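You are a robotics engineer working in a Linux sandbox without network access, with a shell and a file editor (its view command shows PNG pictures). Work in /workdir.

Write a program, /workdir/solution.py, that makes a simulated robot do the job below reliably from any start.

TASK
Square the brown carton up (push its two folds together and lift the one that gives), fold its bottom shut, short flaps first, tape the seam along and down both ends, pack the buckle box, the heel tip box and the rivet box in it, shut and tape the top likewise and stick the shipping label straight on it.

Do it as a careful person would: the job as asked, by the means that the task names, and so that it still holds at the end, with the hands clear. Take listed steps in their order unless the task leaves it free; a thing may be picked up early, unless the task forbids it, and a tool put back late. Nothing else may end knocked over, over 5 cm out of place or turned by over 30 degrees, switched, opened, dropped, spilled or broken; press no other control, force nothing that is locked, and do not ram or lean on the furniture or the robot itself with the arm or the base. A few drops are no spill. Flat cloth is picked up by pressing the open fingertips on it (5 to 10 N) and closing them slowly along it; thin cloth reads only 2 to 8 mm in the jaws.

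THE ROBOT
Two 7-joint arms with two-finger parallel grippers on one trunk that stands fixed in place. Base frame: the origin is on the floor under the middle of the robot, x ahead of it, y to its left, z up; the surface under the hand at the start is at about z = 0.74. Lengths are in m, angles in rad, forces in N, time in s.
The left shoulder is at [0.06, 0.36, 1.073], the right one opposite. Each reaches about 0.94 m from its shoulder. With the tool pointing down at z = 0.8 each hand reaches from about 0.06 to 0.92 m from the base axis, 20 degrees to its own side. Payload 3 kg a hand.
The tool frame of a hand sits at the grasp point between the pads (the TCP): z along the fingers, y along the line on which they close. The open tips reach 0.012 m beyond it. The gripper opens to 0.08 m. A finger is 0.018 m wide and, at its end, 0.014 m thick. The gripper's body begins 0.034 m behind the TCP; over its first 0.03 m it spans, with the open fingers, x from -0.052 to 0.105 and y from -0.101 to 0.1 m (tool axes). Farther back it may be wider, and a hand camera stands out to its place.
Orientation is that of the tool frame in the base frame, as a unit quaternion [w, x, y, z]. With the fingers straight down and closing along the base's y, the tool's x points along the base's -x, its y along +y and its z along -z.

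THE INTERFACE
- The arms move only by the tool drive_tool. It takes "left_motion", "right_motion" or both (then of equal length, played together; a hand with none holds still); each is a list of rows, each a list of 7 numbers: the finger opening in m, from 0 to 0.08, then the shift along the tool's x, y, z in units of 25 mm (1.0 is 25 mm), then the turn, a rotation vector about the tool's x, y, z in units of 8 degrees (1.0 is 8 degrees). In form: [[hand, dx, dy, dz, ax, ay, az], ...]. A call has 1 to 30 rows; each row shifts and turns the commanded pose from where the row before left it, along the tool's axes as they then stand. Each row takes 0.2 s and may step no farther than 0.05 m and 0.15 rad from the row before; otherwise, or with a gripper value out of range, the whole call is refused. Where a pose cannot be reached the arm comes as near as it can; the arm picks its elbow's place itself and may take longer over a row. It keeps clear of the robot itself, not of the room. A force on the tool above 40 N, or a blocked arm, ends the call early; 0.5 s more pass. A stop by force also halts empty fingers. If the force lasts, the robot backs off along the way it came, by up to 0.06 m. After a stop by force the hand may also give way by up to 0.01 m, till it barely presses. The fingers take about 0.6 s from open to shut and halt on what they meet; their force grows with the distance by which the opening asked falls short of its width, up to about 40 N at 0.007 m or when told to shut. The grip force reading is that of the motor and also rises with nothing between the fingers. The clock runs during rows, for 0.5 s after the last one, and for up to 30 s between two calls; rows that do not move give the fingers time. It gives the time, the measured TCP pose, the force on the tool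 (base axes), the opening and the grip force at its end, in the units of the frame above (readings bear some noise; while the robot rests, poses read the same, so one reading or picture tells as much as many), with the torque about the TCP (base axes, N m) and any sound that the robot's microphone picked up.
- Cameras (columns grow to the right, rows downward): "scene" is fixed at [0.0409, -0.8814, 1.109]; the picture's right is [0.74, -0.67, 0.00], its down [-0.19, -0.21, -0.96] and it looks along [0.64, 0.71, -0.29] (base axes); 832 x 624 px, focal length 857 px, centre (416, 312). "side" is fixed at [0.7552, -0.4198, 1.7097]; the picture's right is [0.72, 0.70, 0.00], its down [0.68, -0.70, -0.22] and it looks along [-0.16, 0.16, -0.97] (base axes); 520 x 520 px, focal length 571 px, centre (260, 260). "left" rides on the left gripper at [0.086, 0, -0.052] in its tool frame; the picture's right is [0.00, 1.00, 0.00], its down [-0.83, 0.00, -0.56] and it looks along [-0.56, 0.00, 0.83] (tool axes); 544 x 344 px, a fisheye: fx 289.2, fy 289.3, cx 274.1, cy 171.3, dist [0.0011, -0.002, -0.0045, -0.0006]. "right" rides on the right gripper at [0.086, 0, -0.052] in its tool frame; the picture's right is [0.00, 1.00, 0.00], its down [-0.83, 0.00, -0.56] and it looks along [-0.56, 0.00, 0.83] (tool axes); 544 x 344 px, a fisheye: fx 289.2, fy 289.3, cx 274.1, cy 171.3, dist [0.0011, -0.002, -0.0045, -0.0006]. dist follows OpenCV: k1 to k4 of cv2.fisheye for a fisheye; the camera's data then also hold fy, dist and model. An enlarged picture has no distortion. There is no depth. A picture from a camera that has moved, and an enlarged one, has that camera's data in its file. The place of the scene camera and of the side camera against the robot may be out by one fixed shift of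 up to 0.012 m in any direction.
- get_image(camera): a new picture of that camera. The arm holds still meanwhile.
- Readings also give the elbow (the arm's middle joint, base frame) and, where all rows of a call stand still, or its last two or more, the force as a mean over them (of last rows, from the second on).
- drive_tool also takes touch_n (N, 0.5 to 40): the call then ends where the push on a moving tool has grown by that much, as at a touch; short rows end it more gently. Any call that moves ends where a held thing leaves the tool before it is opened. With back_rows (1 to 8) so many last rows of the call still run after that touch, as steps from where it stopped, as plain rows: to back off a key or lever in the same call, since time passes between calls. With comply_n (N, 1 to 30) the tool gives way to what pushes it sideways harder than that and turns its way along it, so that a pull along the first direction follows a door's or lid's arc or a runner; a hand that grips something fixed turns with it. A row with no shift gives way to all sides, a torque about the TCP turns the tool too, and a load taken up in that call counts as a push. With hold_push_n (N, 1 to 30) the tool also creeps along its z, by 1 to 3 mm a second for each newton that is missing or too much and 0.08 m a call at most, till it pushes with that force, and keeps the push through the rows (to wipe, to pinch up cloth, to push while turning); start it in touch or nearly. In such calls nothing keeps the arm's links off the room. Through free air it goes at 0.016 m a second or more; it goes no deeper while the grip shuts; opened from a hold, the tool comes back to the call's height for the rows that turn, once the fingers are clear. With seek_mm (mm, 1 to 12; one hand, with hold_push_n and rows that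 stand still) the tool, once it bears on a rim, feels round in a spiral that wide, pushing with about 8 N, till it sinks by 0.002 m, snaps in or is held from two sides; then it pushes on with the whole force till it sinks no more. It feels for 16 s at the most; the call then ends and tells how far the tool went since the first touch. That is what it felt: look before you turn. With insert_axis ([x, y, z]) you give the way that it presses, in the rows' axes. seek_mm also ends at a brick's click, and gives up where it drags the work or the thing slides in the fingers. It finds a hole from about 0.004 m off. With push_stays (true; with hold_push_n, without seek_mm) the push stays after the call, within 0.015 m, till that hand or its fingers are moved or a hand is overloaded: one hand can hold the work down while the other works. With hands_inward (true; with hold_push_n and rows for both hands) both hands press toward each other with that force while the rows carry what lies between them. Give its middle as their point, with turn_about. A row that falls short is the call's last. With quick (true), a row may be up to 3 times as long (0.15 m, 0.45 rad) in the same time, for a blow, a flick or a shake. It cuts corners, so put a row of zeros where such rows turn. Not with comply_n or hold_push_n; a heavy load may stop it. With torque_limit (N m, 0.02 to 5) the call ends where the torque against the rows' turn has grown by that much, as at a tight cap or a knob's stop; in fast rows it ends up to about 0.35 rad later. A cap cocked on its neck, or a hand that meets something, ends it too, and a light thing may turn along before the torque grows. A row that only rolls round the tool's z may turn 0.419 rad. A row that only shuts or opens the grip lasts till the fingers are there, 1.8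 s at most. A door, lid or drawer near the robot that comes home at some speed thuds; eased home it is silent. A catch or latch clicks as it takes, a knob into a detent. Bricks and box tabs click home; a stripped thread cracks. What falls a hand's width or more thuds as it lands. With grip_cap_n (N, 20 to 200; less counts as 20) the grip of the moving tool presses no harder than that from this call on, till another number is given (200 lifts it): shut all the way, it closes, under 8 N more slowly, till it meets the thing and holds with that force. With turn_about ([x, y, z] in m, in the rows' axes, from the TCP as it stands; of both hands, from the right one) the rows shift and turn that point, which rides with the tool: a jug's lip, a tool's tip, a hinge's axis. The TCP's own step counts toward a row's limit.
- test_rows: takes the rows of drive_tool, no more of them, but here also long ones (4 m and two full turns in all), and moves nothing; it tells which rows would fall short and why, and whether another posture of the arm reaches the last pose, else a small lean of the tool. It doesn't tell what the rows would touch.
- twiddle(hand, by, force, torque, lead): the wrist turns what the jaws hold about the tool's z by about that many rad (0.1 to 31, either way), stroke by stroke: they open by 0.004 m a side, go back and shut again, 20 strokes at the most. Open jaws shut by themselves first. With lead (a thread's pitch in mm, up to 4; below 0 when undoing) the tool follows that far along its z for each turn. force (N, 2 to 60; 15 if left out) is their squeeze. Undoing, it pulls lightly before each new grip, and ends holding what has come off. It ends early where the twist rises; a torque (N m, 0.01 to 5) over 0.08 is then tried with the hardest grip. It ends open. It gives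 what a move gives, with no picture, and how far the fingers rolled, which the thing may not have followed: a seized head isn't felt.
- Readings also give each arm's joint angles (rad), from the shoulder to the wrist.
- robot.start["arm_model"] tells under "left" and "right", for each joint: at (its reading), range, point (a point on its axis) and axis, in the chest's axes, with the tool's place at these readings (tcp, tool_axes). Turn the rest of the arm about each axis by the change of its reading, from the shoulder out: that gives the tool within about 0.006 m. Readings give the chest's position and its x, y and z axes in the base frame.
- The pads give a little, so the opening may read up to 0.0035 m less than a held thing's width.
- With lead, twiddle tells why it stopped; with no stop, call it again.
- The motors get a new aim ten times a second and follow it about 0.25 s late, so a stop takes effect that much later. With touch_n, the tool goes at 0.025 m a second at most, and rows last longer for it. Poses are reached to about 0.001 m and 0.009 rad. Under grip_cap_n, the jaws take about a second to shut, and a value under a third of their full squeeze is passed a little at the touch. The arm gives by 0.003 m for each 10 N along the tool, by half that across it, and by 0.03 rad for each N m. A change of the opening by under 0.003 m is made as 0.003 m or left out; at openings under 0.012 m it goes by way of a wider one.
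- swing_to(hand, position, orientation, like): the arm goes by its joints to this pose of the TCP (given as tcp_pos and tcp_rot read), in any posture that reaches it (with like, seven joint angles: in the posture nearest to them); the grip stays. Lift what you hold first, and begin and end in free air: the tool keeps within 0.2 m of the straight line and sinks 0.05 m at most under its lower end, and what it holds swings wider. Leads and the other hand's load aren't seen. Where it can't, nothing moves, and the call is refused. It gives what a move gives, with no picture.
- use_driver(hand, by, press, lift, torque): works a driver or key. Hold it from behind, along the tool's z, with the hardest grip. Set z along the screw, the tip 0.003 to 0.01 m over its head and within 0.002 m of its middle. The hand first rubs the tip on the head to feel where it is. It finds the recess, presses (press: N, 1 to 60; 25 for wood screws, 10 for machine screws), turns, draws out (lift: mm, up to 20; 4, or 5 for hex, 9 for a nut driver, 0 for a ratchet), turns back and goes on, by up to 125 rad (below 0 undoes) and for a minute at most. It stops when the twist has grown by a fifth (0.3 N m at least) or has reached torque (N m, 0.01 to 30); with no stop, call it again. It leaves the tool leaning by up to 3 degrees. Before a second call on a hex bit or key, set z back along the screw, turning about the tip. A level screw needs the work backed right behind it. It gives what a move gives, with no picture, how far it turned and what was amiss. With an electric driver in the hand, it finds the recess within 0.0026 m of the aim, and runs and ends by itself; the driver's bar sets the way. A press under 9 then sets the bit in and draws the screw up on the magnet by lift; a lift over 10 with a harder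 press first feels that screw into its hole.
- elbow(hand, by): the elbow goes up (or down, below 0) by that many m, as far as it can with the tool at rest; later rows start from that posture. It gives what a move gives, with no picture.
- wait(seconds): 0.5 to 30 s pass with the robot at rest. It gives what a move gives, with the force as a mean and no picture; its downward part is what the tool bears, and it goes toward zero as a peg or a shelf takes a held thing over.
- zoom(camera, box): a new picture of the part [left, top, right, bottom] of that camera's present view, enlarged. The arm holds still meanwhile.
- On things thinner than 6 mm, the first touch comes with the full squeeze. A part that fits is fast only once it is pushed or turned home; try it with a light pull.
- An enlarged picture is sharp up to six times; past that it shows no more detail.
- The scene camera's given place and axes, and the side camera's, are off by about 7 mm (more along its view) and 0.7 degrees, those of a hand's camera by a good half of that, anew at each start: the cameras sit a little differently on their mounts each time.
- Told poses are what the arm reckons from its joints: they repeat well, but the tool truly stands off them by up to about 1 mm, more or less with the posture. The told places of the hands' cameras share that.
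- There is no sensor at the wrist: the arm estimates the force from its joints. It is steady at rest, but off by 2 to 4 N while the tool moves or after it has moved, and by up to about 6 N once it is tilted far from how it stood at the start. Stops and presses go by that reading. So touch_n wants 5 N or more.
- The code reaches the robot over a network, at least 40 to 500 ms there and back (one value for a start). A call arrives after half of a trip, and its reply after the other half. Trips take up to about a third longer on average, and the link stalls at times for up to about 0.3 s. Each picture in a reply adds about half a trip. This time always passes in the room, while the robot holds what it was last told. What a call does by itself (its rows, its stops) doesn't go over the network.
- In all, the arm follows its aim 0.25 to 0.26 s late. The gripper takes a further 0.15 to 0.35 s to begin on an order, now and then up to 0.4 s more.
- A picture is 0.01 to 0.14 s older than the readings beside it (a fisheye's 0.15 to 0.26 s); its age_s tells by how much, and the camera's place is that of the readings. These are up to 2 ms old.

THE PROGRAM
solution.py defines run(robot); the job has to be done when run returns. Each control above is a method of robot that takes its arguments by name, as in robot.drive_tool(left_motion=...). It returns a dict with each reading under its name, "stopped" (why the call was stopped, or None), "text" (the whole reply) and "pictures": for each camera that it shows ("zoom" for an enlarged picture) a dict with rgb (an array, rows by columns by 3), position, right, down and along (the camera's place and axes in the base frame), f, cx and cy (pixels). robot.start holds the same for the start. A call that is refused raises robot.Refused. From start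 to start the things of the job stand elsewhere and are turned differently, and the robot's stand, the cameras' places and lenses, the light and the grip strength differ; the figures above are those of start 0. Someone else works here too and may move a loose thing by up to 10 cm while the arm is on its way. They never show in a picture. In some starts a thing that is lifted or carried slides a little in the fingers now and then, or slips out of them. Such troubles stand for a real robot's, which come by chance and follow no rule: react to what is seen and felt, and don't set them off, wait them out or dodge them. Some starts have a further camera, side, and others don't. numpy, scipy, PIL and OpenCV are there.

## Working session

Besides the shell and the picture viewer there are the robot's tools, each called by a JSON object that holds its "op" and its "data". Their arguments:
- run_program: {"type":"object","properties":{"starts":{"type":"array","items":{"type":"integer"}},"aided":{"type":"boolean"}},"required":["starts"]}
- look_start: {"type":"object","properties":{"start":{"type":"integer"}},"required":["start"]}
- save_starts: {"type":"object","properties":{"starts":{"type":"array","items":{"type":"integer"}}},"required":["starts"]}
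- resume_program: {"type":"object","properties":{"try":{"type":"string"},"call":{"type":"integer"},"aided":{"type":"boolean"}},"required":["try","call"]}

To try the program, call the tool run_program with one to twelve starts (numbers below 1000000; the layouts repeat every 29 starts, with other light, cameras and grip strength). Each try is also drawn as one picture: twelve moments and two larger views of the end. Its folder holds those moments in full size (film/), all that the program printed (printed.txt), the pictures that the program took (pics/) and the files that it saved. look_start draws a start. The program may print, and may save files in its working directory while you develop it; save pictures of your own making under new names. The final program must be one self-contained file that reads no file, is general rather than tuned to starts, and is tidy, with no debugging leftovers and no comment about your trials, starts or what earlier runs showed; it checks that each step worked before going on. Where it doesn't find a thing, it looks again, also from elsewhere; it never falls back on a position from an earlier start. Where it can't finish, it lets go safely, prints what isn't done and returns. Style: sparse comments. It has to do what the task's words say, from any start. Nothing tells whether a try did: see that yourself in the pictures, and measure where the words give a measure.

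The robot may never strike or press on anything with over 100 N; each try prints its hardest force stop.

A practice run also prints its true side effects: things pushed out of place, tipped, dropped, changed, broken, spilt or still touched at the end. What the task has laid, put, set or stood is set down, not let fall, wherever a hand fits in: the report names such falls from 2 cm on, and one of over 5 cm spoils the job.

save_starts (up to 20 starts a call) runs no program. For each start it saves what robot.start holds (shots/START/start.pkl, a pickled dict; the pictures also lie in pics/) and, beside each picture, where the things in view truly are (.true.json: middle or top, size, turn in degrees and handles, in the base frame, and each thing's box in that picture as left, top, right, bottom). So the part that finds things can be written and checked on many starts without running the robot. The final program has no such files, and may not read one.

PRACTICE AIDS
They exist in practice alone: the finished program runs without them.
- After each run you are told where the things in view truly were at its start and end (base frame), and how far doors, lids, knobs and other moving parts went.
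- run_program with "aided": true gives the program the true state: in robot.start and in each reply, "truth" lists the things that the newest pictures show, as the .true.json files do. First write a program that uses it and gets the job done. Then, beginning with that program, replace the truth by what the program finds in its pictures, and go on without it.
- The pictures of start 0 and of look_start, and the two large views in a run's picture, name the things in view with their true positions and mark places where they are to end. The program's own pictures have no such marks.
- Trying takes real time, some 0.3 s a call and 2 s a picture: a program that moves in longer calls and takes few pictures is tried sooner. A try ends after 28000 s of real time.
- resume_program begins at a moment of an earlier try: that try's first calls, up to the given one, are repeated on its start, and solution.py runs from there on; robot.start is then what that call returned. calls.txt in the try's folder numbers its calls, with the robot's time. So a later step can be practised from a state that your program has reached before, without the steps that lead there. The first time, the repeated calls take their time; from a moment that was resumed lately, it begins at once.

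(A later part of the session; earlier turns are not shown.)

```bash
cd /workdir && cat src/b_sight.py; cat dev/log.py; cat build.sh; cat tools/rol.py
```

```text
# ---------------------------------------------------------------- sight

FRAME = (800, 520)
CORNERS = np.array([[x, y, z] for x in (-1, 1) for y in (-1, 1) for z in (-1, 1)], float)
WIDE = (20, 12, 7, 4, 3)
Fit = namedtuple('Fit', 'values match')


def block(middle, half, axes=np.eye(3)):
    return middle + (CORNERS * half) @ np.transpose(axes)


def placed(solids, p, R):
    return [p + solid @ R.T for solid in solids]


def ramp(value, low, high):
    return np.clip((value - low) / (high - low), 0, 1)


def sample(image, uv):
    uv = (np.asarray(uv) - 0.5).astype(np.float32)
    rows = uv.reshape(-1, uv.shape[-2], 2)
    found = cv2.remap(image, rows, None, cv2.INTER_LINEAR, borderMode=cv2.BORDER_REPLICATE)
    return found.reshape(uv.shape[:-1] + image.shape[2:])


def finger_solids(width):
    solids = []
    for side in (-1, 1):
        pad = block(vec(0, side * (width / 2 + 0.007), 0), (0.01, 0.0085, 0.0125))
        crank = block(vec(0, side * (width / 2 + 0.014), -0.027), (0.011, 0.014, 0.012))
        solids.append(np.vstack([pad, crank]))
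    return solids


class Eye:
    """What is learnt about a hand camera: how it sits on its mount, and its colour cast."""

    def __init__(self):
        self.mount = np.zeros(6)
        self.cast = None


class View:
    """A hand camera's picture, freed of distortion, with colours taken relative to the table's."""

    def __init__(self, picture, eye, width, held=()):
        self.eye = eye
        self.slack = np.zeros(3)
        self.f = picture['f']
        self.middle = np.array(FRAME) / 2
        self.told = np.array(picture['position']), np.column_stack([picture[k] for k in ('right', 'down', 'along')])
        lens = np.array([[self.f, 0, picture['cx'] - 0.5], [0, picture['fy'], picture['cy'] - 0.5], [0, 0, 1]])
        plain = np.array([[self.f, 0, self.middle[0] - 0.5], [0, self.f, self.middle[1] - 0.5], [0, 0, 1]])
        maps = cv2.fisheye.initUndistortRectifyMap(lens, np.array(picture['dist'], float), np.eye(3), plain, FRAME,
                                                   cv2.CV_32FC1)
        rgb = np.asarray(picture['rgb'], np.float32)[..., :3]
        self.rgb = cv2.remap(cv2.GaussianBlur(rgb, (0, 0), 0.6), *maps, cv2.INTER_LINEAR)
        self.seen = cv2.remap(np.ones(rgb.shape[:2], np.float32), *maps, cv2.INTER_LINEAR) > 0.999
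        axes = self.told[1] @ np.column_stack([Y, -X * cos(LENS_TILT) - Z * sin(LENS_TILT),
                                               Z * cos(LENS_TILT) - X * sin(LENS_TILT)]).T
        fingers = placed([*finger_solids(width), *held], self.told[0] - axes @ LENS, axes)
        self.seen &= cv2.dilate(self.cover(fingers), np.ones((13, 13))) == 0
        tone = np.log(cv2.GaussianBlur(self.rgb, (0, 0), 0.7) + 6)
        if eye.cast is None:
            eye.cast = self.table_tone(tone)
        tone -= eye.cast
        self.light = tone.mean(2)
        self.warm = tone[..., 0] - tone[..., 1]
        self.sunny = tone[..., 1] - tone[..., 2]

    def table_tone(self, tone):
        """The commonest colour among the bright pixels."""
        tone = tone[self.seen]
        tone = tone[tone.mean(1) > np.percentile(tone.mean(1), 50)][::7]
        mode = np.median(tone, axis=0)
        for _ in range(5):
            off = tone - mode
            apart = np.abs(np.diff(off)).sum(1) + 0.3 * np.abs(off.mean(1))
            mode = np.median(tone[apart < np.percentile(apart, 40)], axis=0)
        return mode

    def place(self):
        p, R = self.told
        return p + R @ self.eye.mount[:3] + self.slack, R @ turned(self.eye.mount[3:])

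    def pixels(self, points):
        p, R = self.place()
        d = (points - p) @ R
        return self.middle + self.f * d[..., :2] / np.maximum(d[..., 2:], 0.01)

    def rays(self, uv):
        d = np.concatenate([(uv - self.middle) / self.f, np.ones_like(uv[..., :1])], -1)
        return d / np.linalg.norm(d, axis=-1, keepdims=True)

    def on_plane(self, uv, z):
        p, R = self.place()
        d = self.rays(uv) @ R.T
        return p + d * (z - p[2]) / np.minimum(d[..., 2:], -1e-3)

    def shows(self, uv):
        within = np.all((uv > 1) & (uv < np.array(FRAME) - 1), axis=-1)
        return within & (sample(self.seen.astype(np.float32), uv) > 0.99)

    def mean(self, image, points):
        """The mean of an image over the visible points; nan if too few of them show."""
        uv = self.pixels(np.reshape(points, (-1, 3)))
        shown = self.shows(uv)
        return sample(image, uv)[shown].mean() if shown.mean() > 0.3 else np.nan

    def cover(self, solids):
        mask = np.zeros(FRAME[::-1], np.uint8)
        for solid in solids:
            hull = cv2.convexHull(np.round((self.pixels(solid) - 0.5) * 8).astype(np.int32))
            cv2.fillConvexPoly(mask, hull, 1, shift=3)
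        return mask

    def outline(self, solids, gap=6):
        """Points along the silhouette: the corners that each lies between, its pixel and the outward normal."""
        ends, spots, normals, first = [], [], [], 0
        for solid in solids:
            uv = self.pixels(solid)
            hull = cv2.convexHull(uv.astype(np.float32), returnPoints=False)[:, 0]
            for i, j in zip(hull, np.roll(hull, -1)):
                d = uv[j] - uv[i]
                count = min(int(np.linalg.norm(d) / gap + 0.5), 150)
                if count:
                    ends.append(np.tile([first + i, first + j], (count, 1)))
                    spots.append(uv[i] + np.outer((np.arange(count) + 0.5) / count, d))
                    normals.append(np.tile(unit([d[1], -d[0]]), (count, 1)))
            first += len(solid)
        ends, spots, normals = map(np.vstack, (ends, spots, normals))
        mask = self.cover(solids).astype(np.float32)
        free = (sample(mask, spots + 2 * normals) < 0.3) & (sample(mask, spots + 5 * normals) < 0.3)
        return ends[free], spots[free], normals[free]

    def edges(self, solids, colour, reach):
        """Seeks the coloured thing's edge across its silhouette. Gives corners, rays and the count of places tried."""
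        ends, spots, normals = self.outline(solids)
        shown = self.shows(spots - 3 * normals) & self.shows(spots + 3 * normals) if len(spots) else []
        if not np.any(shown):
            return np.zeros((0, 2), int), np.zeros((0, 3)), 0
        ends, spots, normals = ends[shown], spots[shown], normals[shown]
        offsets = np.arange(-reach - 3, reach + 3.1, 0.5)
        across = spots[:, None] + normals[:, None] * offsets[:, None]
        rgb, tint = sample(self.rgb, across), sample(colour(self), across)
        step = np.linalg.norm(rgb[:, 8:-4] - rgb[:, 4:-8], axis=2)
        gate = ramp(tint[:, :-12] - tint[:, 12:], 0.2, 0.6) * (self.shows(across[:, :-12]) & self.shows(across[:, 12:]))
        best = np.argmax(step * gate * (1 - 0.3 * np.abs(offsets[6:-6]) / reach), axis=1)
        rows = np.arange(len(best))
        near = np.clip(best[:, None] + np.arange(-3, 4), 0, step.shape[1] - 1)
        weight = np.maximum(step[rows[:, None], near] - 0.6 * step[rows, best][:, None], 1e-6)
        found = (weight * offsets[6:-6][near]).sum(1) / weight.sum(1)
        good = gate[rows, best] > 0.2
        return ends[good], self.rays(spots + normals * found[:, None])[good], len(spots)

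    def misses(self, solids, ends, rays):
        """By how many pixels the rays pass the edges that they belong to."""
        p, R = self.place()
        corners = np.vstack(solids) - p
        normal = np.cross(corners[ends[:, 0]], corners[ends[:, 1]])
        return self.f * np.sum(normal * (rays @ R.T), axis=1) / np.linalg.norm(normal, axis=1)


def search(views, shape, colour, guess, reach, yaws, grid=0.01):
    """Best place and yaw for a shape near a guess: its colour just within the silhouette, and not beyond."""
    line = np.arange(-reach, reach + 1e-9, grid)
    shifts = np.array([[x, y, 0] for x in line for y in line])
    tints = [np.pad(np.where(v.seen, cv2.blur(colour(v), (3, 3)), 0.4)[1:-1, 1:-1], 1, constant_values=0.4) for v in views]
    best = (-np.inf, None)
    for yaw in yaws:
        solids = shape(vec(*guess[:2], yaw, *guess[3:]))
        corners = np.vstack(solids)
        score = np.zeros(len(shifts))
        for view, tint in zip(views, tints):
            ends, spots, normals = view.outline(solids, 10)
            if not len(spots):
                continue
            p, R = view.place()
            depth = np.linalg.norm(corners[ends].mean(1) - p, axis=1, keepdims=True)
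            margin = normals * 0.7 * grid * view.f / depth
            for sign in (-1, 1):
                points = p + view.rays(spots + sign * margin) @ R.T * depth
                score -= sign * sample(tint.astype(np.float32), view.pixels(points + shifts[:, None])).mean(1)
        k = np.argmax(score - 0.3 * np.linalg.norm(shifts, axis=1))
        if score[k] > best[0]:
            best = score[k], vec(*(guess[:2] + shifts[k, :2]), yaw, *guess[3:])
    return best[1]


def fit(views, shape, colour, guess, spread, reaches=(12, 7, 4, 3)):
    """Fits a shape's values to the edges in the views. The match is the share of its silhouette that is borne out."""
    guess, spread = np.array(guess, float), np.array(spread, float)
    state = np.zeros(len(guess))

    def misses(state):
        solids = shape(guess + state * spread)
        return np.concatenate([view.misses(solids, ends, rays) for view, (ends, rays, _) in zip(views, found)])

    def costs(state):
        off = misses(state) * 4 / reach
        return np.concatenate([np.sign(off) * np.sqrt(np.log1p(off ** 2)), state])

    for reach in reaches:
        solids = shape(guess + state * spread)
        found = [view.edges(solids, colour, reach) for view in views]
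        state = least_squares(costs, state, max_nfev=12).x
    match = np.sum(np.abs(misses(state)) < 2) / max(sum(tried for _, _, tried in found), 20)
    return Fit(guess + state * spread, match)


def locate(views, shape, colour, guess, reach, yaws, grid=0.01):
    return fit(views, shape, colour, search(views, shape, colour, guess, reach, yaws, grid), (0.05, 0.05, 20))


def calibrate(views, shape, colour, guess):
    """Finds the cameras' mounts from several views of one thing, allowing each view the arm's own small error."""
    eyes = list({id(view.eye): view.eye for view in views}.values())

    def seen_so(values):
        mounts, slacks = np.split(values[3:], [6 * len(eyes)])
        for eye, mount in zip(eyes, mounts.reshape(-1, 6)):
            eye.mount = mount
        for view, slack in zip(views, slacks.reshape(-1, 3)):
            view.slack = slack
        return shape(values[:3])

    spread = [0.05, 0.05, 10] + ([0.003] * 3 + [0.005] * 3) * len(eyes) + [0.0005] * 3 * len(views)
    found = fit(views, seen_so, colour, np.concatenate([guess, np.zeros(len(spread) - 3)]), spread, WIDE)
    return Fit(found.values[:3], found.match)


# ---- dev only
import pickle, sys, base64, traceback, time
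np.set_printoptions(precision=4, suppress=True, linewidth=250)
TRACE = open('trace.txt', 'w', buffering=1)
JOINTS = open('joints.txt', 'w', buffering=1)
LOG = []; THINGS = []
_print = print
def print(*a): _print(*a); TRACE.write('PRINT ' + ' '.join(map(str, a)) + '\n')
def _f(v, k=3): return '(' + ' '.join(f'{x:.{k}f}' for x in v) + ')'
def _state(T):
    s = ''
    c = T.get('brown carton')
    if c: s += f" C{_f(c['centre'])} y{c['yaw']:.0f} t{c['tilt']}"
    for n in ('right wall', 'left wall'):
        if 'brown carton ' + n in T: s += f" w{T['brown carton ' + n]['now']:.0f}"; break
    for e in ('bottom', 'top'):
        s += ' ' + e[0].upper() + ':' + ','.join(f"{T[k]['now']:.0f}" if k in T else '' for n in ('left', 'right', 'front', 'back') for k in [f'brown carton {n} {e} flap'])
    return s
class Spy:
    def __init__(s, robot, n): s.r = robot; s.n = n; s.start = dict(robot.start); s.truth = {}; s.Refused = robot.Refused; s.start.setdefault('arm_model', {h: {'range': [[-2.862, 2.862], [-1.728, 1.728], [-2.862, 2.862], [0.105, 3.037], [-2.862, 2.862], [-0.576, 3.124], [-3.648, 2.077]]} for h in SIDE})
    def __getattr__(s, name):
        def call(**k):
            fr = sys._getframe(1); names = []
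            while fr and len(names) < 1:
                if fr.f_code.co_name not in ('play', 'move', 'one', 'both', 'wait', 'pinch', 'view', 'look', '<listcomp>', 'look_from_sides', '_view', '<lambda>', 'follow', '<dictcomp>', 'go'): names.append(f'{fr.f_code.co_name}:{fr.f_lineno}')
                fr = fr.f_back
            r = getattr(s.r, name)(**k); s.n += 1
            T = s.truth = {t['name']: t for t in r.get('truth', [])}
            THINGS.append((s.n, names[0], {k: (t['centre'], t.get('yaw'), t.get('tilt')) for k, t in T.items() if not k.startswith('brown carton ')},
                           {h: (r[h + '_tcp_pos'], r[h + '_tcp_rot'], r[h + '_width']) for h in SIDE if h + '_tcp_pos' in r}))
            if name != 'get_image': pickle.dump(THINGS, open('things.pkl', 'wb'))
            line = f"{s.n} {r.get('clock', 0):.0f}s {names[0]} {name[:5]}"
            for h in SIDE:
                if h + '_tcp_pos' in r and (h + '_motion' in k or k.get('hand') == h or name == 'wait' or np.linalg.norm(r[h + '_contact_force']) > 5):
                    line += f" {h[0].upper()}{_f(r[h + '_tcp_pos'])} F{_f(r[h + '_contact_force'], 0)} w{r[h + '_width'] * 1000:.1f}" + (f" T{r['right_ft_torque'][1]:.2f} G{r['right_grasp_force']:.0f}" if h == 'right' and JOB.has_gun else '')
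            if name != 'get_image': line += _state(T)
            if r.get("stopped"): line += " STOP " + r["stopped"].replace("stopped in row", "row").replace("the force on the tool passed its limit at", "").replace("(the readings are from after the stop)", "")[:70]
            for t in r.get('text', '').split('\n'):
                if 'out of reach' in t or 'fell short' in t: line += '\n   SHORT ' + t[:6] + t[t.find(':'):][:150] + str([r.get(h + '_joint angles') for h in SIDE if h in t[:6]])
            if 'left_joint angles' in r: JOINTS.write(f"{s.n} {names[0]} " + ' '.join(_f(r[h + '_joint angles'], 2) for h in SIDE) + '\n')
            for t in r.get('text', '').split('\n'):
                if 'sound' in t or 'heard' in t or 'thud' in t: line += ' SOUND ' + t[:60]
            if name != "get_image": TRACE.write(line + "\n")
            if name == 'get_image':
                LOG.append(dict(n=s.n, hand=k['camera'], where=names[0], truth=T, mount=JOB.eyes[k['camera']].mount.copy(), cast=JOB.eyes[k['camera']].cast, w=JOB.arms.width(k['camera'])))
                pickle.dump(LOG, open('log.pkl', 'wb'))
            return r
        return call
def _watch(name):
    f = globals()[name]
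    def g(*a, **k):
        r = f(*a, **k); c = sys._getframe(1).f_code.co_name
        if c not in ('calibrate',):
            if c == 'locate': c = sys._getframe(3).f_code.co_name
            TRACE.write(f'   {name} {c} {_f(r.values[:2], 4)} {_f(r.values[2:], 1)} m{r.match:.2f}' + (' ' + ' '.join(_f(e.mount * 1000, 1) for e in JOB.eyes.values()) if name == 'calibrate' else '') + '\n')
        return r
    globals()[name] = g
_watch('fit'); _watch('calibrate')
for _n in ('is_taped', 'filled', 'posture'):
    def _w(f, n=_n):
        def g(*a, **k):
            r = f(*a, **k); TRACE.write(f'   {n} -> {r}\n'); return r
        return g
    setattr(Job, _n, _w(getattr(Job, _n)))
_locate = locate
def locate(*a, **k): return _locate(*a, **k)
def run(robot):
    global JOB
    first, n = 0, 0
    if RESUME: first, n, state, aim = pickle.loads(base64.b64decode(RESUME))
    spy = Spy(robot, n); JOB = job = Job(spy)
    if RESUME:
        for h, (m, c) in state.pop('eyes').items(): job.eyes[h].mount, job.eyes[h].cast = m, c
        if 'gun_home' in state: state['lifted_from'] = {'tape gun': state.pop('gun_home')}
        job.__dict__.update(state); job.arms.aim = {h: Pose(*a) for h, a in aim.items()}
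    for k, stage in enumerate(job.stages()):
        stage = stage[-1] if isinstance(stage, tuple) else stage
        if k < first: continue
        state = {a: v for a, v in job.__dict__.items() if a not in ('robot', 'arms', 'eyes', 'views')}
        state['eyes'] = {h: (e.mount, e.cast) for h, e in job.eyes.items()}
        pickle.dump((k, spy.n, state, {h: tuple(a) for h, a in job.arms.aim.items()}), open(f'state_{k:02d}.pkl', 'wb'))
        TRACE.write(f'== {k} {stage.__name__} after call {spy.n}\n')
        if k > LAST: break
        try: stage()
        except Exception as e:
            tb = traceback.extract_tb(e.__traceback__)
            msg = f'FAILED {k} {stage.__name__}: {e!r} at ' + ' '.join(f'{t.name}:{t.lineno}' for t in tb[1:])
            print(msg); break
    TRACE.write(f'== end after call {spy.n}\n')
#!/bin/bash
# build.sh [last stage] [run stage] : development build; build.sh final
cd /workdir
if [ "$1" = final ]; then cat src/*.py > solution.py; python3 -m py_compile solution.py; exit; fi
python3 - "$@" <<'PY'
import sys,glob,base64,pickle
a=sys.argv[1:]; s=''.join(open(f).read() for f in sorted(glob.glob('src/*.py')))+open('dev/log.py').read()
s+=f"LAST = {int(a[0]) if a else 99}\n"
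if len(a)>1:
    b=open(f'runs/{a[1]}/state_{int(a[2]):02d}.pkl','rb').read(); b=pickle.dumps((int(a[3]),*pickle.loads(b)[1:])) if len(a)>3 else b; s+=f"RESUME = {base64.b64encode(b)!r}\n"; print('resume',a[1],'call',pickle.loads(b)[1])
else: s+="RESUME = None\n"
open('solution.py','w').write(s); compile(s,'solution.py','exec')
PY
# rol.py run_start first last : nominal roller and true gun centre against the carton's true middle (mm)
import sys,pickle,glob,numpy as np
from scipy.spatial.transform import Rotation as Ro
ROLLER,GRIP=np.array([0.1405,-0.0505,0]),np.array([-0.047,-0.0176,0]); DOWN=np.diag([-1.,1,-1])
for a in sys.argv[2:]:
    d='/workdir/runs/'+a; print('--',a); mid=None; rows=pickle.load(open(d+'/things.pkl','rb')); prev=None
    import re
    for i,(n,w,T,H) in enumerate(rows):
        if 'brown carton' in T:
            c,y,t=T['brown carton']; c=np.array(c); yaw=(y+90)%180-90; al=np.array([np.cos(np.radians(yaw)),np.sin(np.radians(yaw)),0]); ac=np.array([-al[1],al[0],0]); mid=c+ac*0.0768
        if not re.search(sys.argv[1],w) or 'right' not in H: continue
        if w.startswith('roll_onto') and rows[i+1][1].startswith('roll_onto'): continue
        p,q,wd=H['right']; R=Ro.from_quat([*q[1:],q[0]]).as_matrix(); r=p+R@DOWN@(ROLLER-GRIP)-mid
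        g=T.get('red tape gun'); s=''
        if g: v=DOWN@R.T@(np.subtract(g[0],p))*1000; s=f'gun({v[0]:.1f},{v[1]:.1f},{v[2]:.1f})'
        print(n,w[:16],f'roller({r@al*1000:.1f},{r@ac*1000:.1f},{r[2]*1000:.1f}) w{wd*1000:.1f}',s)
```

```bash
cd /workdir && grep -n "far_end\|feel\|PRINT\|straighten" runs/071_start10/trace.txt | sed -n 1,200p | cut -c1-140 | awk 'NR<=70' ; cat tools/t.sh
```

```text
125:134 263s straighten:787 drive L(0.524 -0.216 0.925) F(1 0 14) w33.7 R(0.746 -0.391 1.101) F(2 0 -6) w22.0 T0.07 G37 C(0.599 -0.286 0.864
126:135 266s straighten:787 drive L(0.524 -0.216 0.925) F(1 2 15) w33.7 R(0.730 -0.297 1.081) F(2 3 -7) w22.0 T0.29 G37 C(0.599 -0.286 0.864
127:136 270s far_end:795 drive L(0.524 -0.216 0.925) F(1 1 15) w33.7 R(0.750 -0.174 1.053) F(4 2 -8) w22.0 T0.14 G37 C(0.599 -0.286 0.864) y
128:137 271s feel:772 drive L(0.524 -0.216 0.925) F(1 1 15) w33.7 R(0.748 -0.175 1.053) F(3 1 -8) w22.0 T0.11 G38 C(0.599 -0.286 0.864) y10 
129:138 273s feel:776 drive L(0.524 -0.216 0.925) F(1 1 15) w33.7 R(0.744 -0.176 1.052) F(3 0 -7) w22.0 T0.12 G37 C(0.599 -0.286 0.864) y10 
130:139 274s feel:776 drive L(0.524 -0.216 0.925) F(1 1 15) w33.7 R(0.743 -0.176 1.053) F(4 0 -7) w22.0 T-0.01 G36 C(0.599 -0.286 0.864) y10
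131:140 276s feel:776 drive L(0.524 -0.216 0.925) F(1 1 14) w33.7 R(0.742 -0.177 1.053) F(4 1 -7) w22.0 T-0.20 G37 C(0.599 -0.286 0.864) y10
132:141 277s feel:776 drive L(0.524 -0.216 0.925) F(1 1 15) w33.7 R(0.741 -0.176 1.053) F(5 2 -8) w22.0 T-0.36 G36 C(0.599 -0.286 0.864) y10
133:142 279s feel:776 drive L(0.524 -0.216 0.925) F(1 1 15) w33.7 R(0.739 -0.177 1.054) F(7 4 -8) w22.0 T-0.47 G37 C(0.599 -0.286 0.864) y10
134:143 284s far_end:800 drive L(0.524 -0.216 0.925) F(1 0 14) w33.7 R(0.700 -0.184 1.127) F(3 2 -8) w22.0 T0.22 G37 C(0.599 -0.286 0.864) y
135:144 286s feel:772 drive L(0.524 -0.216 0.925) F(1 1 15) w33.7 R(0.701 -0.184 1.125) F(2 3 -8) w22.0 T0.26 G37 C(0.599 -0.286 0.864) y10 
136:145 287s feel:776 drive L(0.524 -0.216 0.925) F(1 1 14) w33.8 R(0.701 -0.183 1.121) F(2 2 -7) w22.0 T0.26 G37 C(0.599 -0.286 0.864) y10 
137:146 289s feel:776 drive L(0.524 -0.216 0.925) F(1 1 14) w33.8 R(0.701 -0.184 1.119) F(2 3 -6) w22.0 T0.29 G38 C(0.599 -0.286 0.864) y10 
138:147 290s feel:776 drive L(0.524 -0.216 0.925) F(1 1 14) w33.8 R(0.701 -0.184 1.117) F(2 3 -6) w22.0 T0.22 G37 C(0.599 -0.286 0.864) y10 
139:148 292s feel:776 drive L(0.524 -0.216 0.925) F(1 1 15) w33.8 R(0.700 -0.183 1.116) F(2 2 -7) w22.0 T0.21 G37 C(0.599 -0.286 0.864) y10 
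140:149 293s feel:776 drive L(0.524 -0.216 0.925) F(1 1 14) w33.8 R(0.700 -0.184 1.115) F(3 1 -7) w22.0 T0.19 G37 C(0.599 -0.286 0.864) y10 
141:150 295s feel:776 drive L(0.524 -0.216 0.925) F(1 1 14) w33.8 R(0.700 -0.183 1.114) F(3 1 -4) w22.0 T0.11 G37 C(0.599 -0.286 0.864) y10 
142:151 296s feel:776 drive L(0.524 -0.216 0.925) F(2 0 14) w33.8 R(0.701 -0.183 1.114) F(4 1 -0) w22.0 T0.17 G37 C(0.599 -0.286 0.864) y10 
143:152 298s far_end:803 drive L(0.524 -0.216 0.925) F(1 1 14) w33.8 R(0.696 -0.184 1.102) F(4 1 3) w22.0 T0.66 G37 C(0.599 -0.286 0.864) y1
154:163 328s feel:772 drive L(0.586 -0.160 0.927) F(-3 -0 19) w0.0 R(0.284 -0.257 0.967) F(1 2 -7) w22.0 T0.47 G37 C(0.599 -0.287 0.864) y10
155:164 329s feel:776 drive L(0.586 -0.160 0.927) F(-2 -1 19) w0.0 R(0.288 -0.256 0.967) F(1 1 -7) w22.0 T0.39 G37 C(0.599 -0.287 0.864) y10
156:165 331s feel:776 drive L(0.586 -0.160 0.927) F(-3 -1 19) w0.0 R(0.289 -0.256 0.967) F(1 2 -7) w22.0 T0.44 G37 C(0.599 -0.287 0.864) y10
157:166 332s feel:776 drive L(0.586 -0.160 0.927) F(-2 -1 19) w0.0 R(0.290 -0.256 0.967) F(2 1 -7) w22.0 T0.50 G37 C(0.599 -0.287 0.864) y10
158:167 334s feel:776 drive L(0.586 -0.160 0.927) F(-2 -1 19) w0.0 R(0.291 -0.256 0.967) F(-1 0 -8) w22.0 T0.57 G37 C(0.599 -0.287 0.864) y1
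159:168 335s feel:776 drive L(0.587 -0.160 0.927) F(-1 0 19) w0.0 R(0.292 -0.255 0.967) F(-5 -0 -8) w22.0 T0.81 G38 C(0.600 -0.286 0.864) y1
329:339 664s straighten:787 drive L(0.525 -0.216 0.851) F(-2 3 16) w33.3 R(0.742 -0.388 1.006) F(2 2 -7) w22.0 T0.21 G37 C(0.598 -0.280 0.79
330:340 667s straighten:787 drive L(0.525 -0.216 0.851) F(-2 4 16) w33.3 R(0.727 -0.299 1.006) F(3 3 -7) w22.0 T0.23 G37 C(0.598 -0.280 0.79
331:341 671s far_end:795 drive L(0.525 -0.216 0.851) F(-2 4 16) w33.3 R(0.748 -0.176 0.978) F(2 1 -8) w22.0 T0.23 G37 C(0.598 -0.280 0.790) 
332:342 672s feel:772 drive L(0.525 -0.216 0.851) F(-2 4 16) w33.3 R(0.747 -0.175 0.980) F(3 1 -8) w22.0 T0.27 G38 C(0.598 -0.280 0.790) y-1
333:343 674s feel:776 drive L(0.525 -0.216 0.851) F(-2 4 16) w33.3 R(0.743 -0.176 0.979) F(3 1 -7) w22.0 T0.26 G37 C(0.598 -0.280 0.790) y-1
334:344 675s feel:776 drive L(0.525 -0.216 0.851) F(-2 4 17) w33.3 R(0.742 -0.176 0.980) F(3 2 -7) w22.0 T0.14 G37 C(0.598 -0.280 0.790) y-1
335:345 677s feel:776 drive L(0.525 -0.216 0.851) F(-2 4 16) w33.3 R(0.741 -0.176 0.980) F(5 2 -7) w22.0 T-0.07 G37 C(0.598 -0.280 0.790) y-
336:346 678s feel:776 drive L(0.525 -0.216 0.851) F(-2 4 17) w33.3 R(0.739 -0.176 0.980) F(7 2 -7) w22.0 T-0.43 G37 C(0.598 -0.280 0.790) y-
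337:347 684s far_end:800 drive L(0.525 -0.216 0.851) F(-2 4 17) w33.3 R(0.703 -0.182 1.054) F(4 1 -8) w22.0 T0.28 G37 C(0.598 -0.280 0.790) 
338:348 685s feel:772 drive L(0.525 -0.216 0.851) F(-2 4 16) w33.3 R(0.702 -0.183 1.051) F(2 1 -7) w22.0 T0.24 G37 C(0.598 -0.280 0.790) y-1
339:349 687s feel:776 drive L(0.525 -0.216 0.851) F(-2 4 16) w33.3 R(0.702 -0.182 1.047) F(2 1 -6) w22.0 T0.17 G37 C(0.598 -0.280 0.790) y-1
340:350 688s feel:776 drive L(0.525 -0.216 0.851) F(-2 3 16) w33.3 R(0.703 -0.182 1.045) F(2 1 -7) w22.0 T0.25 G37 C(0.598 -0.280 0.790) y-1
341:351 690s feel:776 drive L(0.525 -0.216 0.851) F(-2 3 16) w33.3 R(0.702 -0.182 1.044) F(3 1 -6) w22.0 T0.27 G37 C(0.598 -0.280 0.790) y-1
342:352 691s feel:776 drive L(0.525 -0.216 0.851) F(-2 3 16) w33.3 R(0.703 -0.183 1.042) F(3 2 -7) w22.0 T0.28 G37 C(0.598 -0.280 0.790) y-1
343:353 692s feel:776 drive L(0.525 -0.216 0.851) F(-2 3 16) w33.3 R(0.702 -0.183 1.041) F(4 2 -5) w22.0 T0.23 G37 C(0.598 -0.280 0.790) y-1
344:354 694s feel:776 drive L(0.525 -0.216 0.851) F(-2 3 16) w33.3 R(0.702 -0.182 1.041) F(5 2 -2) w22.0 T0.03 G37 C(0.598 -0.280 0.790) y-1
345:355 695s feel:776 drive L(0.525 -0.216 0.851) F(-2 3 16) w33.3 R(0.703 -0.182 1.039) F(5 2 -3) w22.0 T-0.22 G37 C(0.598 -0.280 0.790) y-
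346:356 697s feel:776 drive L(0.525 -0.216 0.851) F(-2 3 16) w33.3 R(0.703 -0.182 1.037) F(6 2 -3) w22.0 T-0.45 G37 C(0.598 -0.280 0.790) y-
347:357 698s feel:776 drive L(0.525 -0.216 0.851) F(-1 3 16) w33.3 R(0.703 -0.182 1.037) F(6 2 -0) w22.0 T-0.39 G36 C(0.598 -0.280 0.790) y-
348:358 700s feel:776 drive L(0.525 -0.216 0.851) F(-1 3 16) w33.3 R(0.703 -0.183 1.037) F(6 2 1) w22.0 T-0.36 G37 C(0.598 -0.280 0.790) y-1
349:359 702s far_end:803 drive L(0.525 -0.216 0.851) F(-2 3 16) w33.3 R(0.698 -0.184 1.020) F(11 3 -6) w28.9 T-1.45 G38 C(0.598 -0.280 0.790
350:PRINT Trying again: the roller is caught
378:389 757s straighten:787 drive L(0.525 -0.217 0.851) F(-2 4 15) w33.7 R(0.745 -0.386 1.008) F(2 2 -7) w22.0 T0.29 G37 C(0.598 -0.280 0.79
379:390 760s straighten:787 drive L(0.525 -0.217 0.851) F(-2 4 14) w33.7 R(0.729 -0.297 1.007) F(1 2 -7) w22.0 T0.31 G37 C(0.598 -0.280 0.79
380:391 763s far_end:795 drive L(0.525 -0.217 0.851) F(-2 4 15) w33.7 R(0.749 -0.174 0.981) F(3 1 -7) w22.0 T0.21 G37 C(0.598 -0.280 0.790) 
381:392 765s feel:772 drive L(0.525 -0.217 0.851) F(-2 4 15) w33.7 R(0.746 -0.176 0.979) F(2 2 -7) w22.0 T0.23 G37 C(0.598 -0.280 0.790) y-1
382:393 767s feel:776 drive L(0.525 -0.217 0.851) F(-2 4 14) w33.7 R(0.742 -0.177 0.979) F(4 2 -8) w22.0 T0.27 G37 C(0.598 -0.280 0.790) y-1
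383:394 768s feel:776 drive L(0.525 -0.217 0.851) F(-2 4 14) w33.7 R(0.741 -0.177 0.979) F(6 1 -9) w22.0 T-0.10 G37 C(0.598 -0.280 0.790) y-
384:395 770s feel:776 drive L(0.525 -0.217 0.851) F(-2 4 14) w33.7 R(0.740 -0.178 0.979) F(6 2 -9) w22.0 T-0.31 G36 C(0.598 -0.280 0.790) y-
385:396 775s far_end:800 drive L(0.525 -0.217 0.851) F(-2 4 15) w33.7 R(0.701 -0.185 1.054) F(2 1 -7) w22.0 T0.23 G38 C(0.598 -0.280 0.790) 
386:397 777s feel:772 drive L(0.525 -0.217 0.851) F(-2 4 14) w33.7 R(0.701 -0.185 1.051) F(2 1 -5) w22.0 T0.19 G37 C(0.598 -0.280 0.790) y-1
387:398 778s feel:776 drive L(0.525 -0.217 0.851) F(-2 4 14) w33.7 R(0.701 -0.184 1.047) F(2 1 -6) w22.0 T0.25 G37 C(0.598 -0.280 0.790) y-1
388:399 780s feel:776 drive L(0.525 -0.217 0.851) F(-2 4 14) w33.7 R(0.701 -0.184 1.045) F(2 0 -7) w22.0 T0.25 G37 C(0.598 -0.280 0.790) y-1
389:400 781s feel:776 drive L(0.525 -0.217 0.851) F(-2 4 14) w33.7 R(0.701 -0.185 1.043) F(3 0 -6) w22.0 T0.22 G37 C(0.598 -0.280 0.790) y-1
390:401 783s feel:776 drive L(0.525 -0.217 0.851) F(-2 4 14) w33.7 R(0.701 -0.184 1.042) F(4 2 -6) w22.0 T0.22 G37 C(0.598 -0.280 0.790) y-1
391:402 784s feel:776 drive L(0.525 -0.217 0.851) F(-1 4 14) w33.7 R(0.701 -0.184 1.041) F(3 1 -3) w22.0 T0.15 G37 C(0.598 -0.280 0.790) y-1
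392:403 786s feel:776 drive L(0.525 -0.217 0.851) F(-1 4 14) w33.7 R(0.702 -0.184 1.040) F(4 2 -1) w22.0 T-0.14 G37 C(0.598 -0.280 0.790) y-
393:404 787s feel:776 drive L(0.525 -0.217 0.851) F(-2 4 14) w33.7 R(0.702 -0.184 1.038) F(6 2 -2) w22.0 T-0.42 G37 C(0.598 -0.280 0.790) y-
394:405 788s feel:776 drive L(0.525 -0.217 0.851) F(-2 4 14) w33.7 R(0.702 -0.185 1.037) F(8 1 -2) w22.0 T-0.63 G37 C(0.598 -0.280 0.790) y-
395:406 790s feel:776 drive L(0.525 -0.217 0.851) F(-1 4 14) w33.7 R(0.702 -0.184 1.036) F(7 1 1) w22.0 T-0.56 G37 C(0.598 -0.280 0.790) y-1
396:407 791s feel:776 drive L(0.525 -0.217 0.851) F(-1 4 14) w33.7 R(0.702 -0.184 1.036) F(7 2 4) w22.0 T-0.52 G38 C(0.598 -0.280 0.790) y-1
397:408 793s far_end:803 drive L(0.525 -0.217 0.851) F(-1 3 14) w33.7 R(0.699 -0.184 1.030) F(11 3 8) w28.1 T-1.67 G38 C(0.598 -0.280 0.790)
398:PRINT Trying again: the roller is caught
423:434 844s straighten:787 drive L(0.525 -0.215 0.851) F(-2 5 15) w33.8 R(0.743 -0.388 1.006) F(2 0 -7) w22.0 T0.19 G37 C(0.596 -0.280 0.79
424:435 847s straighten:787 drive L(0.525 -0.215 0.851) F(-2 6 16) w33.8 R(0.727 -0.299 1.007) F(2 3 -7) w22.0 T0.07 G37 C(0.596 -0.280 0.79
#!/bin/bash
# t.sh run [from stage] : trace without the fits
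R=$(ls -d /workdir/runs/$1* | head -1)
awk -v k="${2:-0}" '/^== /{on=($2>=k)} on' $R/trace.txt | grep -v "${X:-zzzz}" | sed 's/ drive//; s/(0\./(./g; s/ 0\./ ./g; s/-0\./-./g; s/-0\([ ,)]\)/0\1/g' | cut -c1-${W:-170}
```

```bash
cd /workdir && python3 tools/rol.py 'far_end|feel' 071_start10 | awk '$1>=341 && $1<=470' | head -75; sed -n 423,445p runs/071_start10/trace.txt | cut -c1-18,75-200
```

```text
341 far_end:795 roller(125.5,-1.3,2.0) w22.0 gun(46.5,17.2,0.0)
342 feel:772 roller(124.9,-0.2,3.6) w22.0 gun(47.1,17.1,-0.1)
343 feel:776 roller(120.9,0.2,3.3) w22.0 gun(46.8,17.1,-0.3)
344 feel:776 roller(120.3,0.0,3.2) w22.0 gun(46.9,17.3,-0.7)
345 feel:776 roller(120.7,-0.0,3.1) w22.0 gun(47.3,16.9,0.0)
346 feel:776 roller(120.7,0.1,2.7) w22.0 gun(47.3,16.9,0.1)
347 far_end:800 roller(106.4,0.3,74.1) w22.0 gun(47.0,17.1,-0.6)
348 feel:772 roller(106.1,-0.1,70.8) w22.0 gun(46.7,17.3,-0.3)
349 feel:776 roller(106.2,0.5,66.8) w22.0 gun(46.7,17.4,-0.6)
350 feel:776 roller(106.4,0.2,65.2) w22.0 gun(47.1,17.0,0.0)
351 feel:776 roller(106.1,0.2,63.8) w22.0 gun(46.7,17.4,0.1)
352 feel:776 roller(106.3,-0.1,62.4) w22.0 gun(47.3,17.0,-0.3)
353 feel:776 roller(106.6,-0.0,61.3) w22.0 gun(47.3,17.1,-0.2)
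354 feel:776 roller(107.7,-0.0,60.7) w22.0 gun(46.9,16.9,-0.1)
355 feel:776 roller(109.7,0.3,59.3) w22.0 gun(47.8,17.1,-0.4)
356 feel:776 roller(111.7,0.1,57.0) w22.0 gun(46.6,17.2,-0.5)
357 feel:776 roller(111.8,-0.1,56.7) w22.0 gun(47.5,17.2,-0.9)
358 feel:776 roller(111.9,0.2,56.5) w22.0 gun(47.2,17.0,0.1)
359 far_end:803 roller(59.8,0.5,47.5) w28.9 gun(37.0,30.8,-0.3)
391 far_end:795 roller(128.6,1.5,4.8) w22.0 gun(45.7,17.3,1.9)
392 feel:772 roller(125.1,0.3,2.7) w22.0 gun(45.7,17.5,2.9)
393 feel:776 roller(121.1,-0.4,2.6) w22.0 gun(46.5,17.5,1.8)
394 feel:776 roller(120.8,0.4,2.5) w22.0 gun(45.7,17.4,2.4)
395 feel:776 roller(120.7,-0.2,1.9) w22.0 gun(46.5,17.2,2.4)
396 far_end:800 roller(104.9,-1.5,73.7) w22.0 gun(46.7,17.3,2.0)
397 feel:772 roller(105.3,-1.1,70.7) w22.0 gun(46.7,17.2,2.2)
398 feel:776 roller(105.5,-0.6,66.8) w22.0 gun(46.8,16.9,2.8)
399 feel:776 roller(105.5,-0.5,64.8) w22.0 gun(45.8,17.0,2.9)
400 feel:776 roller(105.6,-1.0,63.5) w22.0 gun(46.5,16.8,2.3)
401 feel:776 roller(105.4,-0.8,62.0) w22.0 gun(46.0,17.1,2.6)
402 feel:776 roller(105.7,-0.9,60.9) w22.0 gun(46.0,17.0,2.8)
403 feel:776 roller(108.6,-1.4,59.7) w22.0 gun(46.2,16.8,2.4)
404 feel:776 roller(110.7,-1.5,58.1) w22.0 gun(45.9,17.2,2.6)
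405 feel:776 roller(112.1,-1.5,56.4) w22.0 gun(46.4,16.9,2.1)
406 feel:776 roller(112.0,-0.6,56.1) w22.0 gun(46.0,16.9,2.0)
407 feel:776 roller(111.9,-0.7,56.1) w22.0 gun(46.1,17.9,2.0)
408 far_end:803 roller(63.4,-0.2,57.1) w28.1 gun(36.2,27.9,2.8)
436 far_end:795 roller(128.3,1.1,3.1) w22.0 gun(46.8,17.1,2.8)
437 feel:772 roller(125.7,0.9,3.6) w22.0 gun(46.3,17.6,2.3)
438 feel:776 roller(121.3,0.9,3.3) w22.0 gun(46.0,17.0,2.5)
439 feel:776 roller(120.4,0.8,3.5) w22.0 gun(46.3,17.0,2.3)
440 feel:776 roller(120.5,0.6,2.8) w22.0 gun(46.0,16.9,2.0)
441 feel:776 roller(120.4,0.7,2.9) w22.0 gun(46.4,17.7,2.8)
442 feel:776 roller(120.5,0.9,2.3) w22.0 gun(46.0,17.5,2.0)
443 far_end:800 roller(104.0,1.2,73.7) w22.0 gun(46.7,17.0,2.6)
444 feel:772 roller(104.3,0.7,70.6) w22.0 gun(46.7,16.8,2.0)
445 feel:776 roller(104.4,1.1,66.5) w22.0 gun(46.6,16.8,2.4)
446 feel:776 roller(104.2,1.4,65.3) w22.0 gun(46.4,17.0,2.6)
447 feel:776 roller(104.7,0.6,63.8) w22.0 gun(47.0,17.4,2.0)
448 feel:776 roller(104.3,1.1,62.1) w22.0 gun(46.2,16.9,2.4)
449 feel:776 roller(104.5,1.5,61.6) w22.0 gun(46.7,16.9,2.7)
450 feel:776 roller(107.4,0.9,60.9) w22.0 gun(46.5,17.7,2.7)
451 far_end:803 roller(45.6,1.1,61.7) w22.0 gun(46.5,17.7,3.1)
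462 feel:772 roller(-125.9,-0.1,41.9) w22.0 gun(46.0,17.5,2.1)
463 feel:776 roller(-122.3,-0.1,42.1) w22.0 gun(45.6,17.2,1.6)
464 feel:776 roller(-120.7,0.1,41.4) w22.0 gun(45.6,17.3,2.0)
465 feel:776 roller(-120.8,0.8,41.4) w22.0 gun(45.9,17.4,1.5)
434 844s straighte43 -0.388 1.006) F(2 0 -7) w22.0 T0.19 G37 C(0.596 -0.280 0.790) y-171 t90 w90 B:,90,90,90 T:90,90,90,90
435 847s straighte27 -0.299 1.007) F(2 3 -7) w22.0 T0.07 G37 C(0.596 -0.280 0.790) y-171 t90 w90 B:,90,90,90 T:90,90,90,90
436 850s far_end:7-0.177 0.979) F(3 2 -6) w22.0 T0.13 G37 C(0.596 -0.280 0.790) y-171 t90 w90 B:,90,90,90 T:90,90,90,90
437 852s feel:772 177 0.980) F(4 1 -8) w22.0 T0.13 G38 C(0.596 -0.280 0.790) y-171 t90 w90 B:,90,90,90 T:90,90,90,90
438 854s feel:776 178 0.980) F(2 3 -7) w22.0 T0.08 G37 C(0.596 -0.280 0.790) y-171 t90 w90 B:,90,90,90 T:90,90,90,90
439 855s feel:776 178 0.980) F(3 3 -7) w22.0 T0.09 G37 C(0.596 -0.280 0.790) y-171 t90 w90 B:,90,90,90 T:90,90,90,90
440 856s feel:776 179 0.979) F(4 2 -7) w22.0 T-0.18 G37 C(0.596 -0.280 0.790) y-171 t90 w90 B:,90,90,90 T:90,90,90,90
441 858s feel:776 179 0.980) F(5 3 -8) w22.0 T-0.38 G38 C(0.596 -0.280 0.790) y-171 t90 w90 B:,90,90,90 T:90,90,90,90
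442 859s feel:776 179 0.979) F(6 2 -7) w22.0 T-0.53 G37 C(0.596 -0.280 0.790) y-171 t90 w90 B:,90,90,90 T:90,90,90,90
443 865s far_end:8-0.185 1.054) F(3 1 -6) w22.0 T0.15 G37 C(0.596 -0.280 0.790) y-171 t90 w90 B:,90,90,90 T:90,90,90,90 SOUND heard: rip, rip
444 866s feel:772 186 1.051) F(3 2 -6) w22.0 T0.18 G37 C(0.596 -0.280 0.790) y-171 t90 w90 B:,90,90,90 T:90,90,90,90
445 868s feel:776 185 1.046) F(3 1 -6) w22.0 T0.17 G37 C(0.596 -0.280 0.790) y-171 t90 w90 B:,90,90,90 T:90,90,90,90
446 870s feel:776 185 1.045) F(2 1 -6) w22.0 T0.15 G37 C(0.596 -0.280 0.790) y-171 t90 w90 B:,90,90,90 T:90,90,90,90
447 871s feel:776 186 1.044) F(2 1 -7) w22.0 T0.19 G37 C(0.596 -0.280 0.790) y-171 t90 w90 B:,90,90,90 T:90,90,90,90
448 872s feel:776 185 1.042) F(3 2 -6) w22.0 T0.17 G36 C(0.596 -0.280 0.790) y-171 t90 w90 B:,90,90,90 T:90,90,90,90
449 874s feel:776 185 1.042) F(3 3 -2) w22.0 T0.12 G37 C(0.596 -0.280 0.790) y-171 t90 w90 B:,90,90,90 T:90,90,90,90 SOUND heard: rip
450 875s feel:776 185 1.041) F(3 3 2) w22.0 T-0.26 G37 C(0.596 -0.280 0.790) y-171 t90 w90 B:,90,90,90 T:90,90,90,90
451 877s far_end:8-0.185 1.030) F(3 2 5) w22.0 T0.64 G37 C(0.596 -0.280 0.790) y-171 t90 w90 B:,90,90,90 T:90,90,90,90 SOUND heard: rip
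452 880s run:831 d5 1.030) F(4 2 5) w22.0 T0.80 G37 C(0.596 -0.280 0.790) y-171 t90 w90 B:,,,90 T:90,90,90,90
453 886s run:832 d.596 -0.280 0.790) y-171 t90 w90 B:,90,,90 T:90,90,90,90 SOUND heard: rip, rip, rip
454 893s run:832 d.596 -0.280 0.790) y-171 t90 w90 B:,90,,90 T:90,90,90,90 SOUND heard: rip, rip, rip, rip
455 895s run:832 d.596 -0.280 0.790) y-171 t90 w90 B:,90,,90 T:90,90,90,90
456 898s run:834 d 0.790) y-171 t90 w90 B:90,,,90 T:90,90,90,90
```

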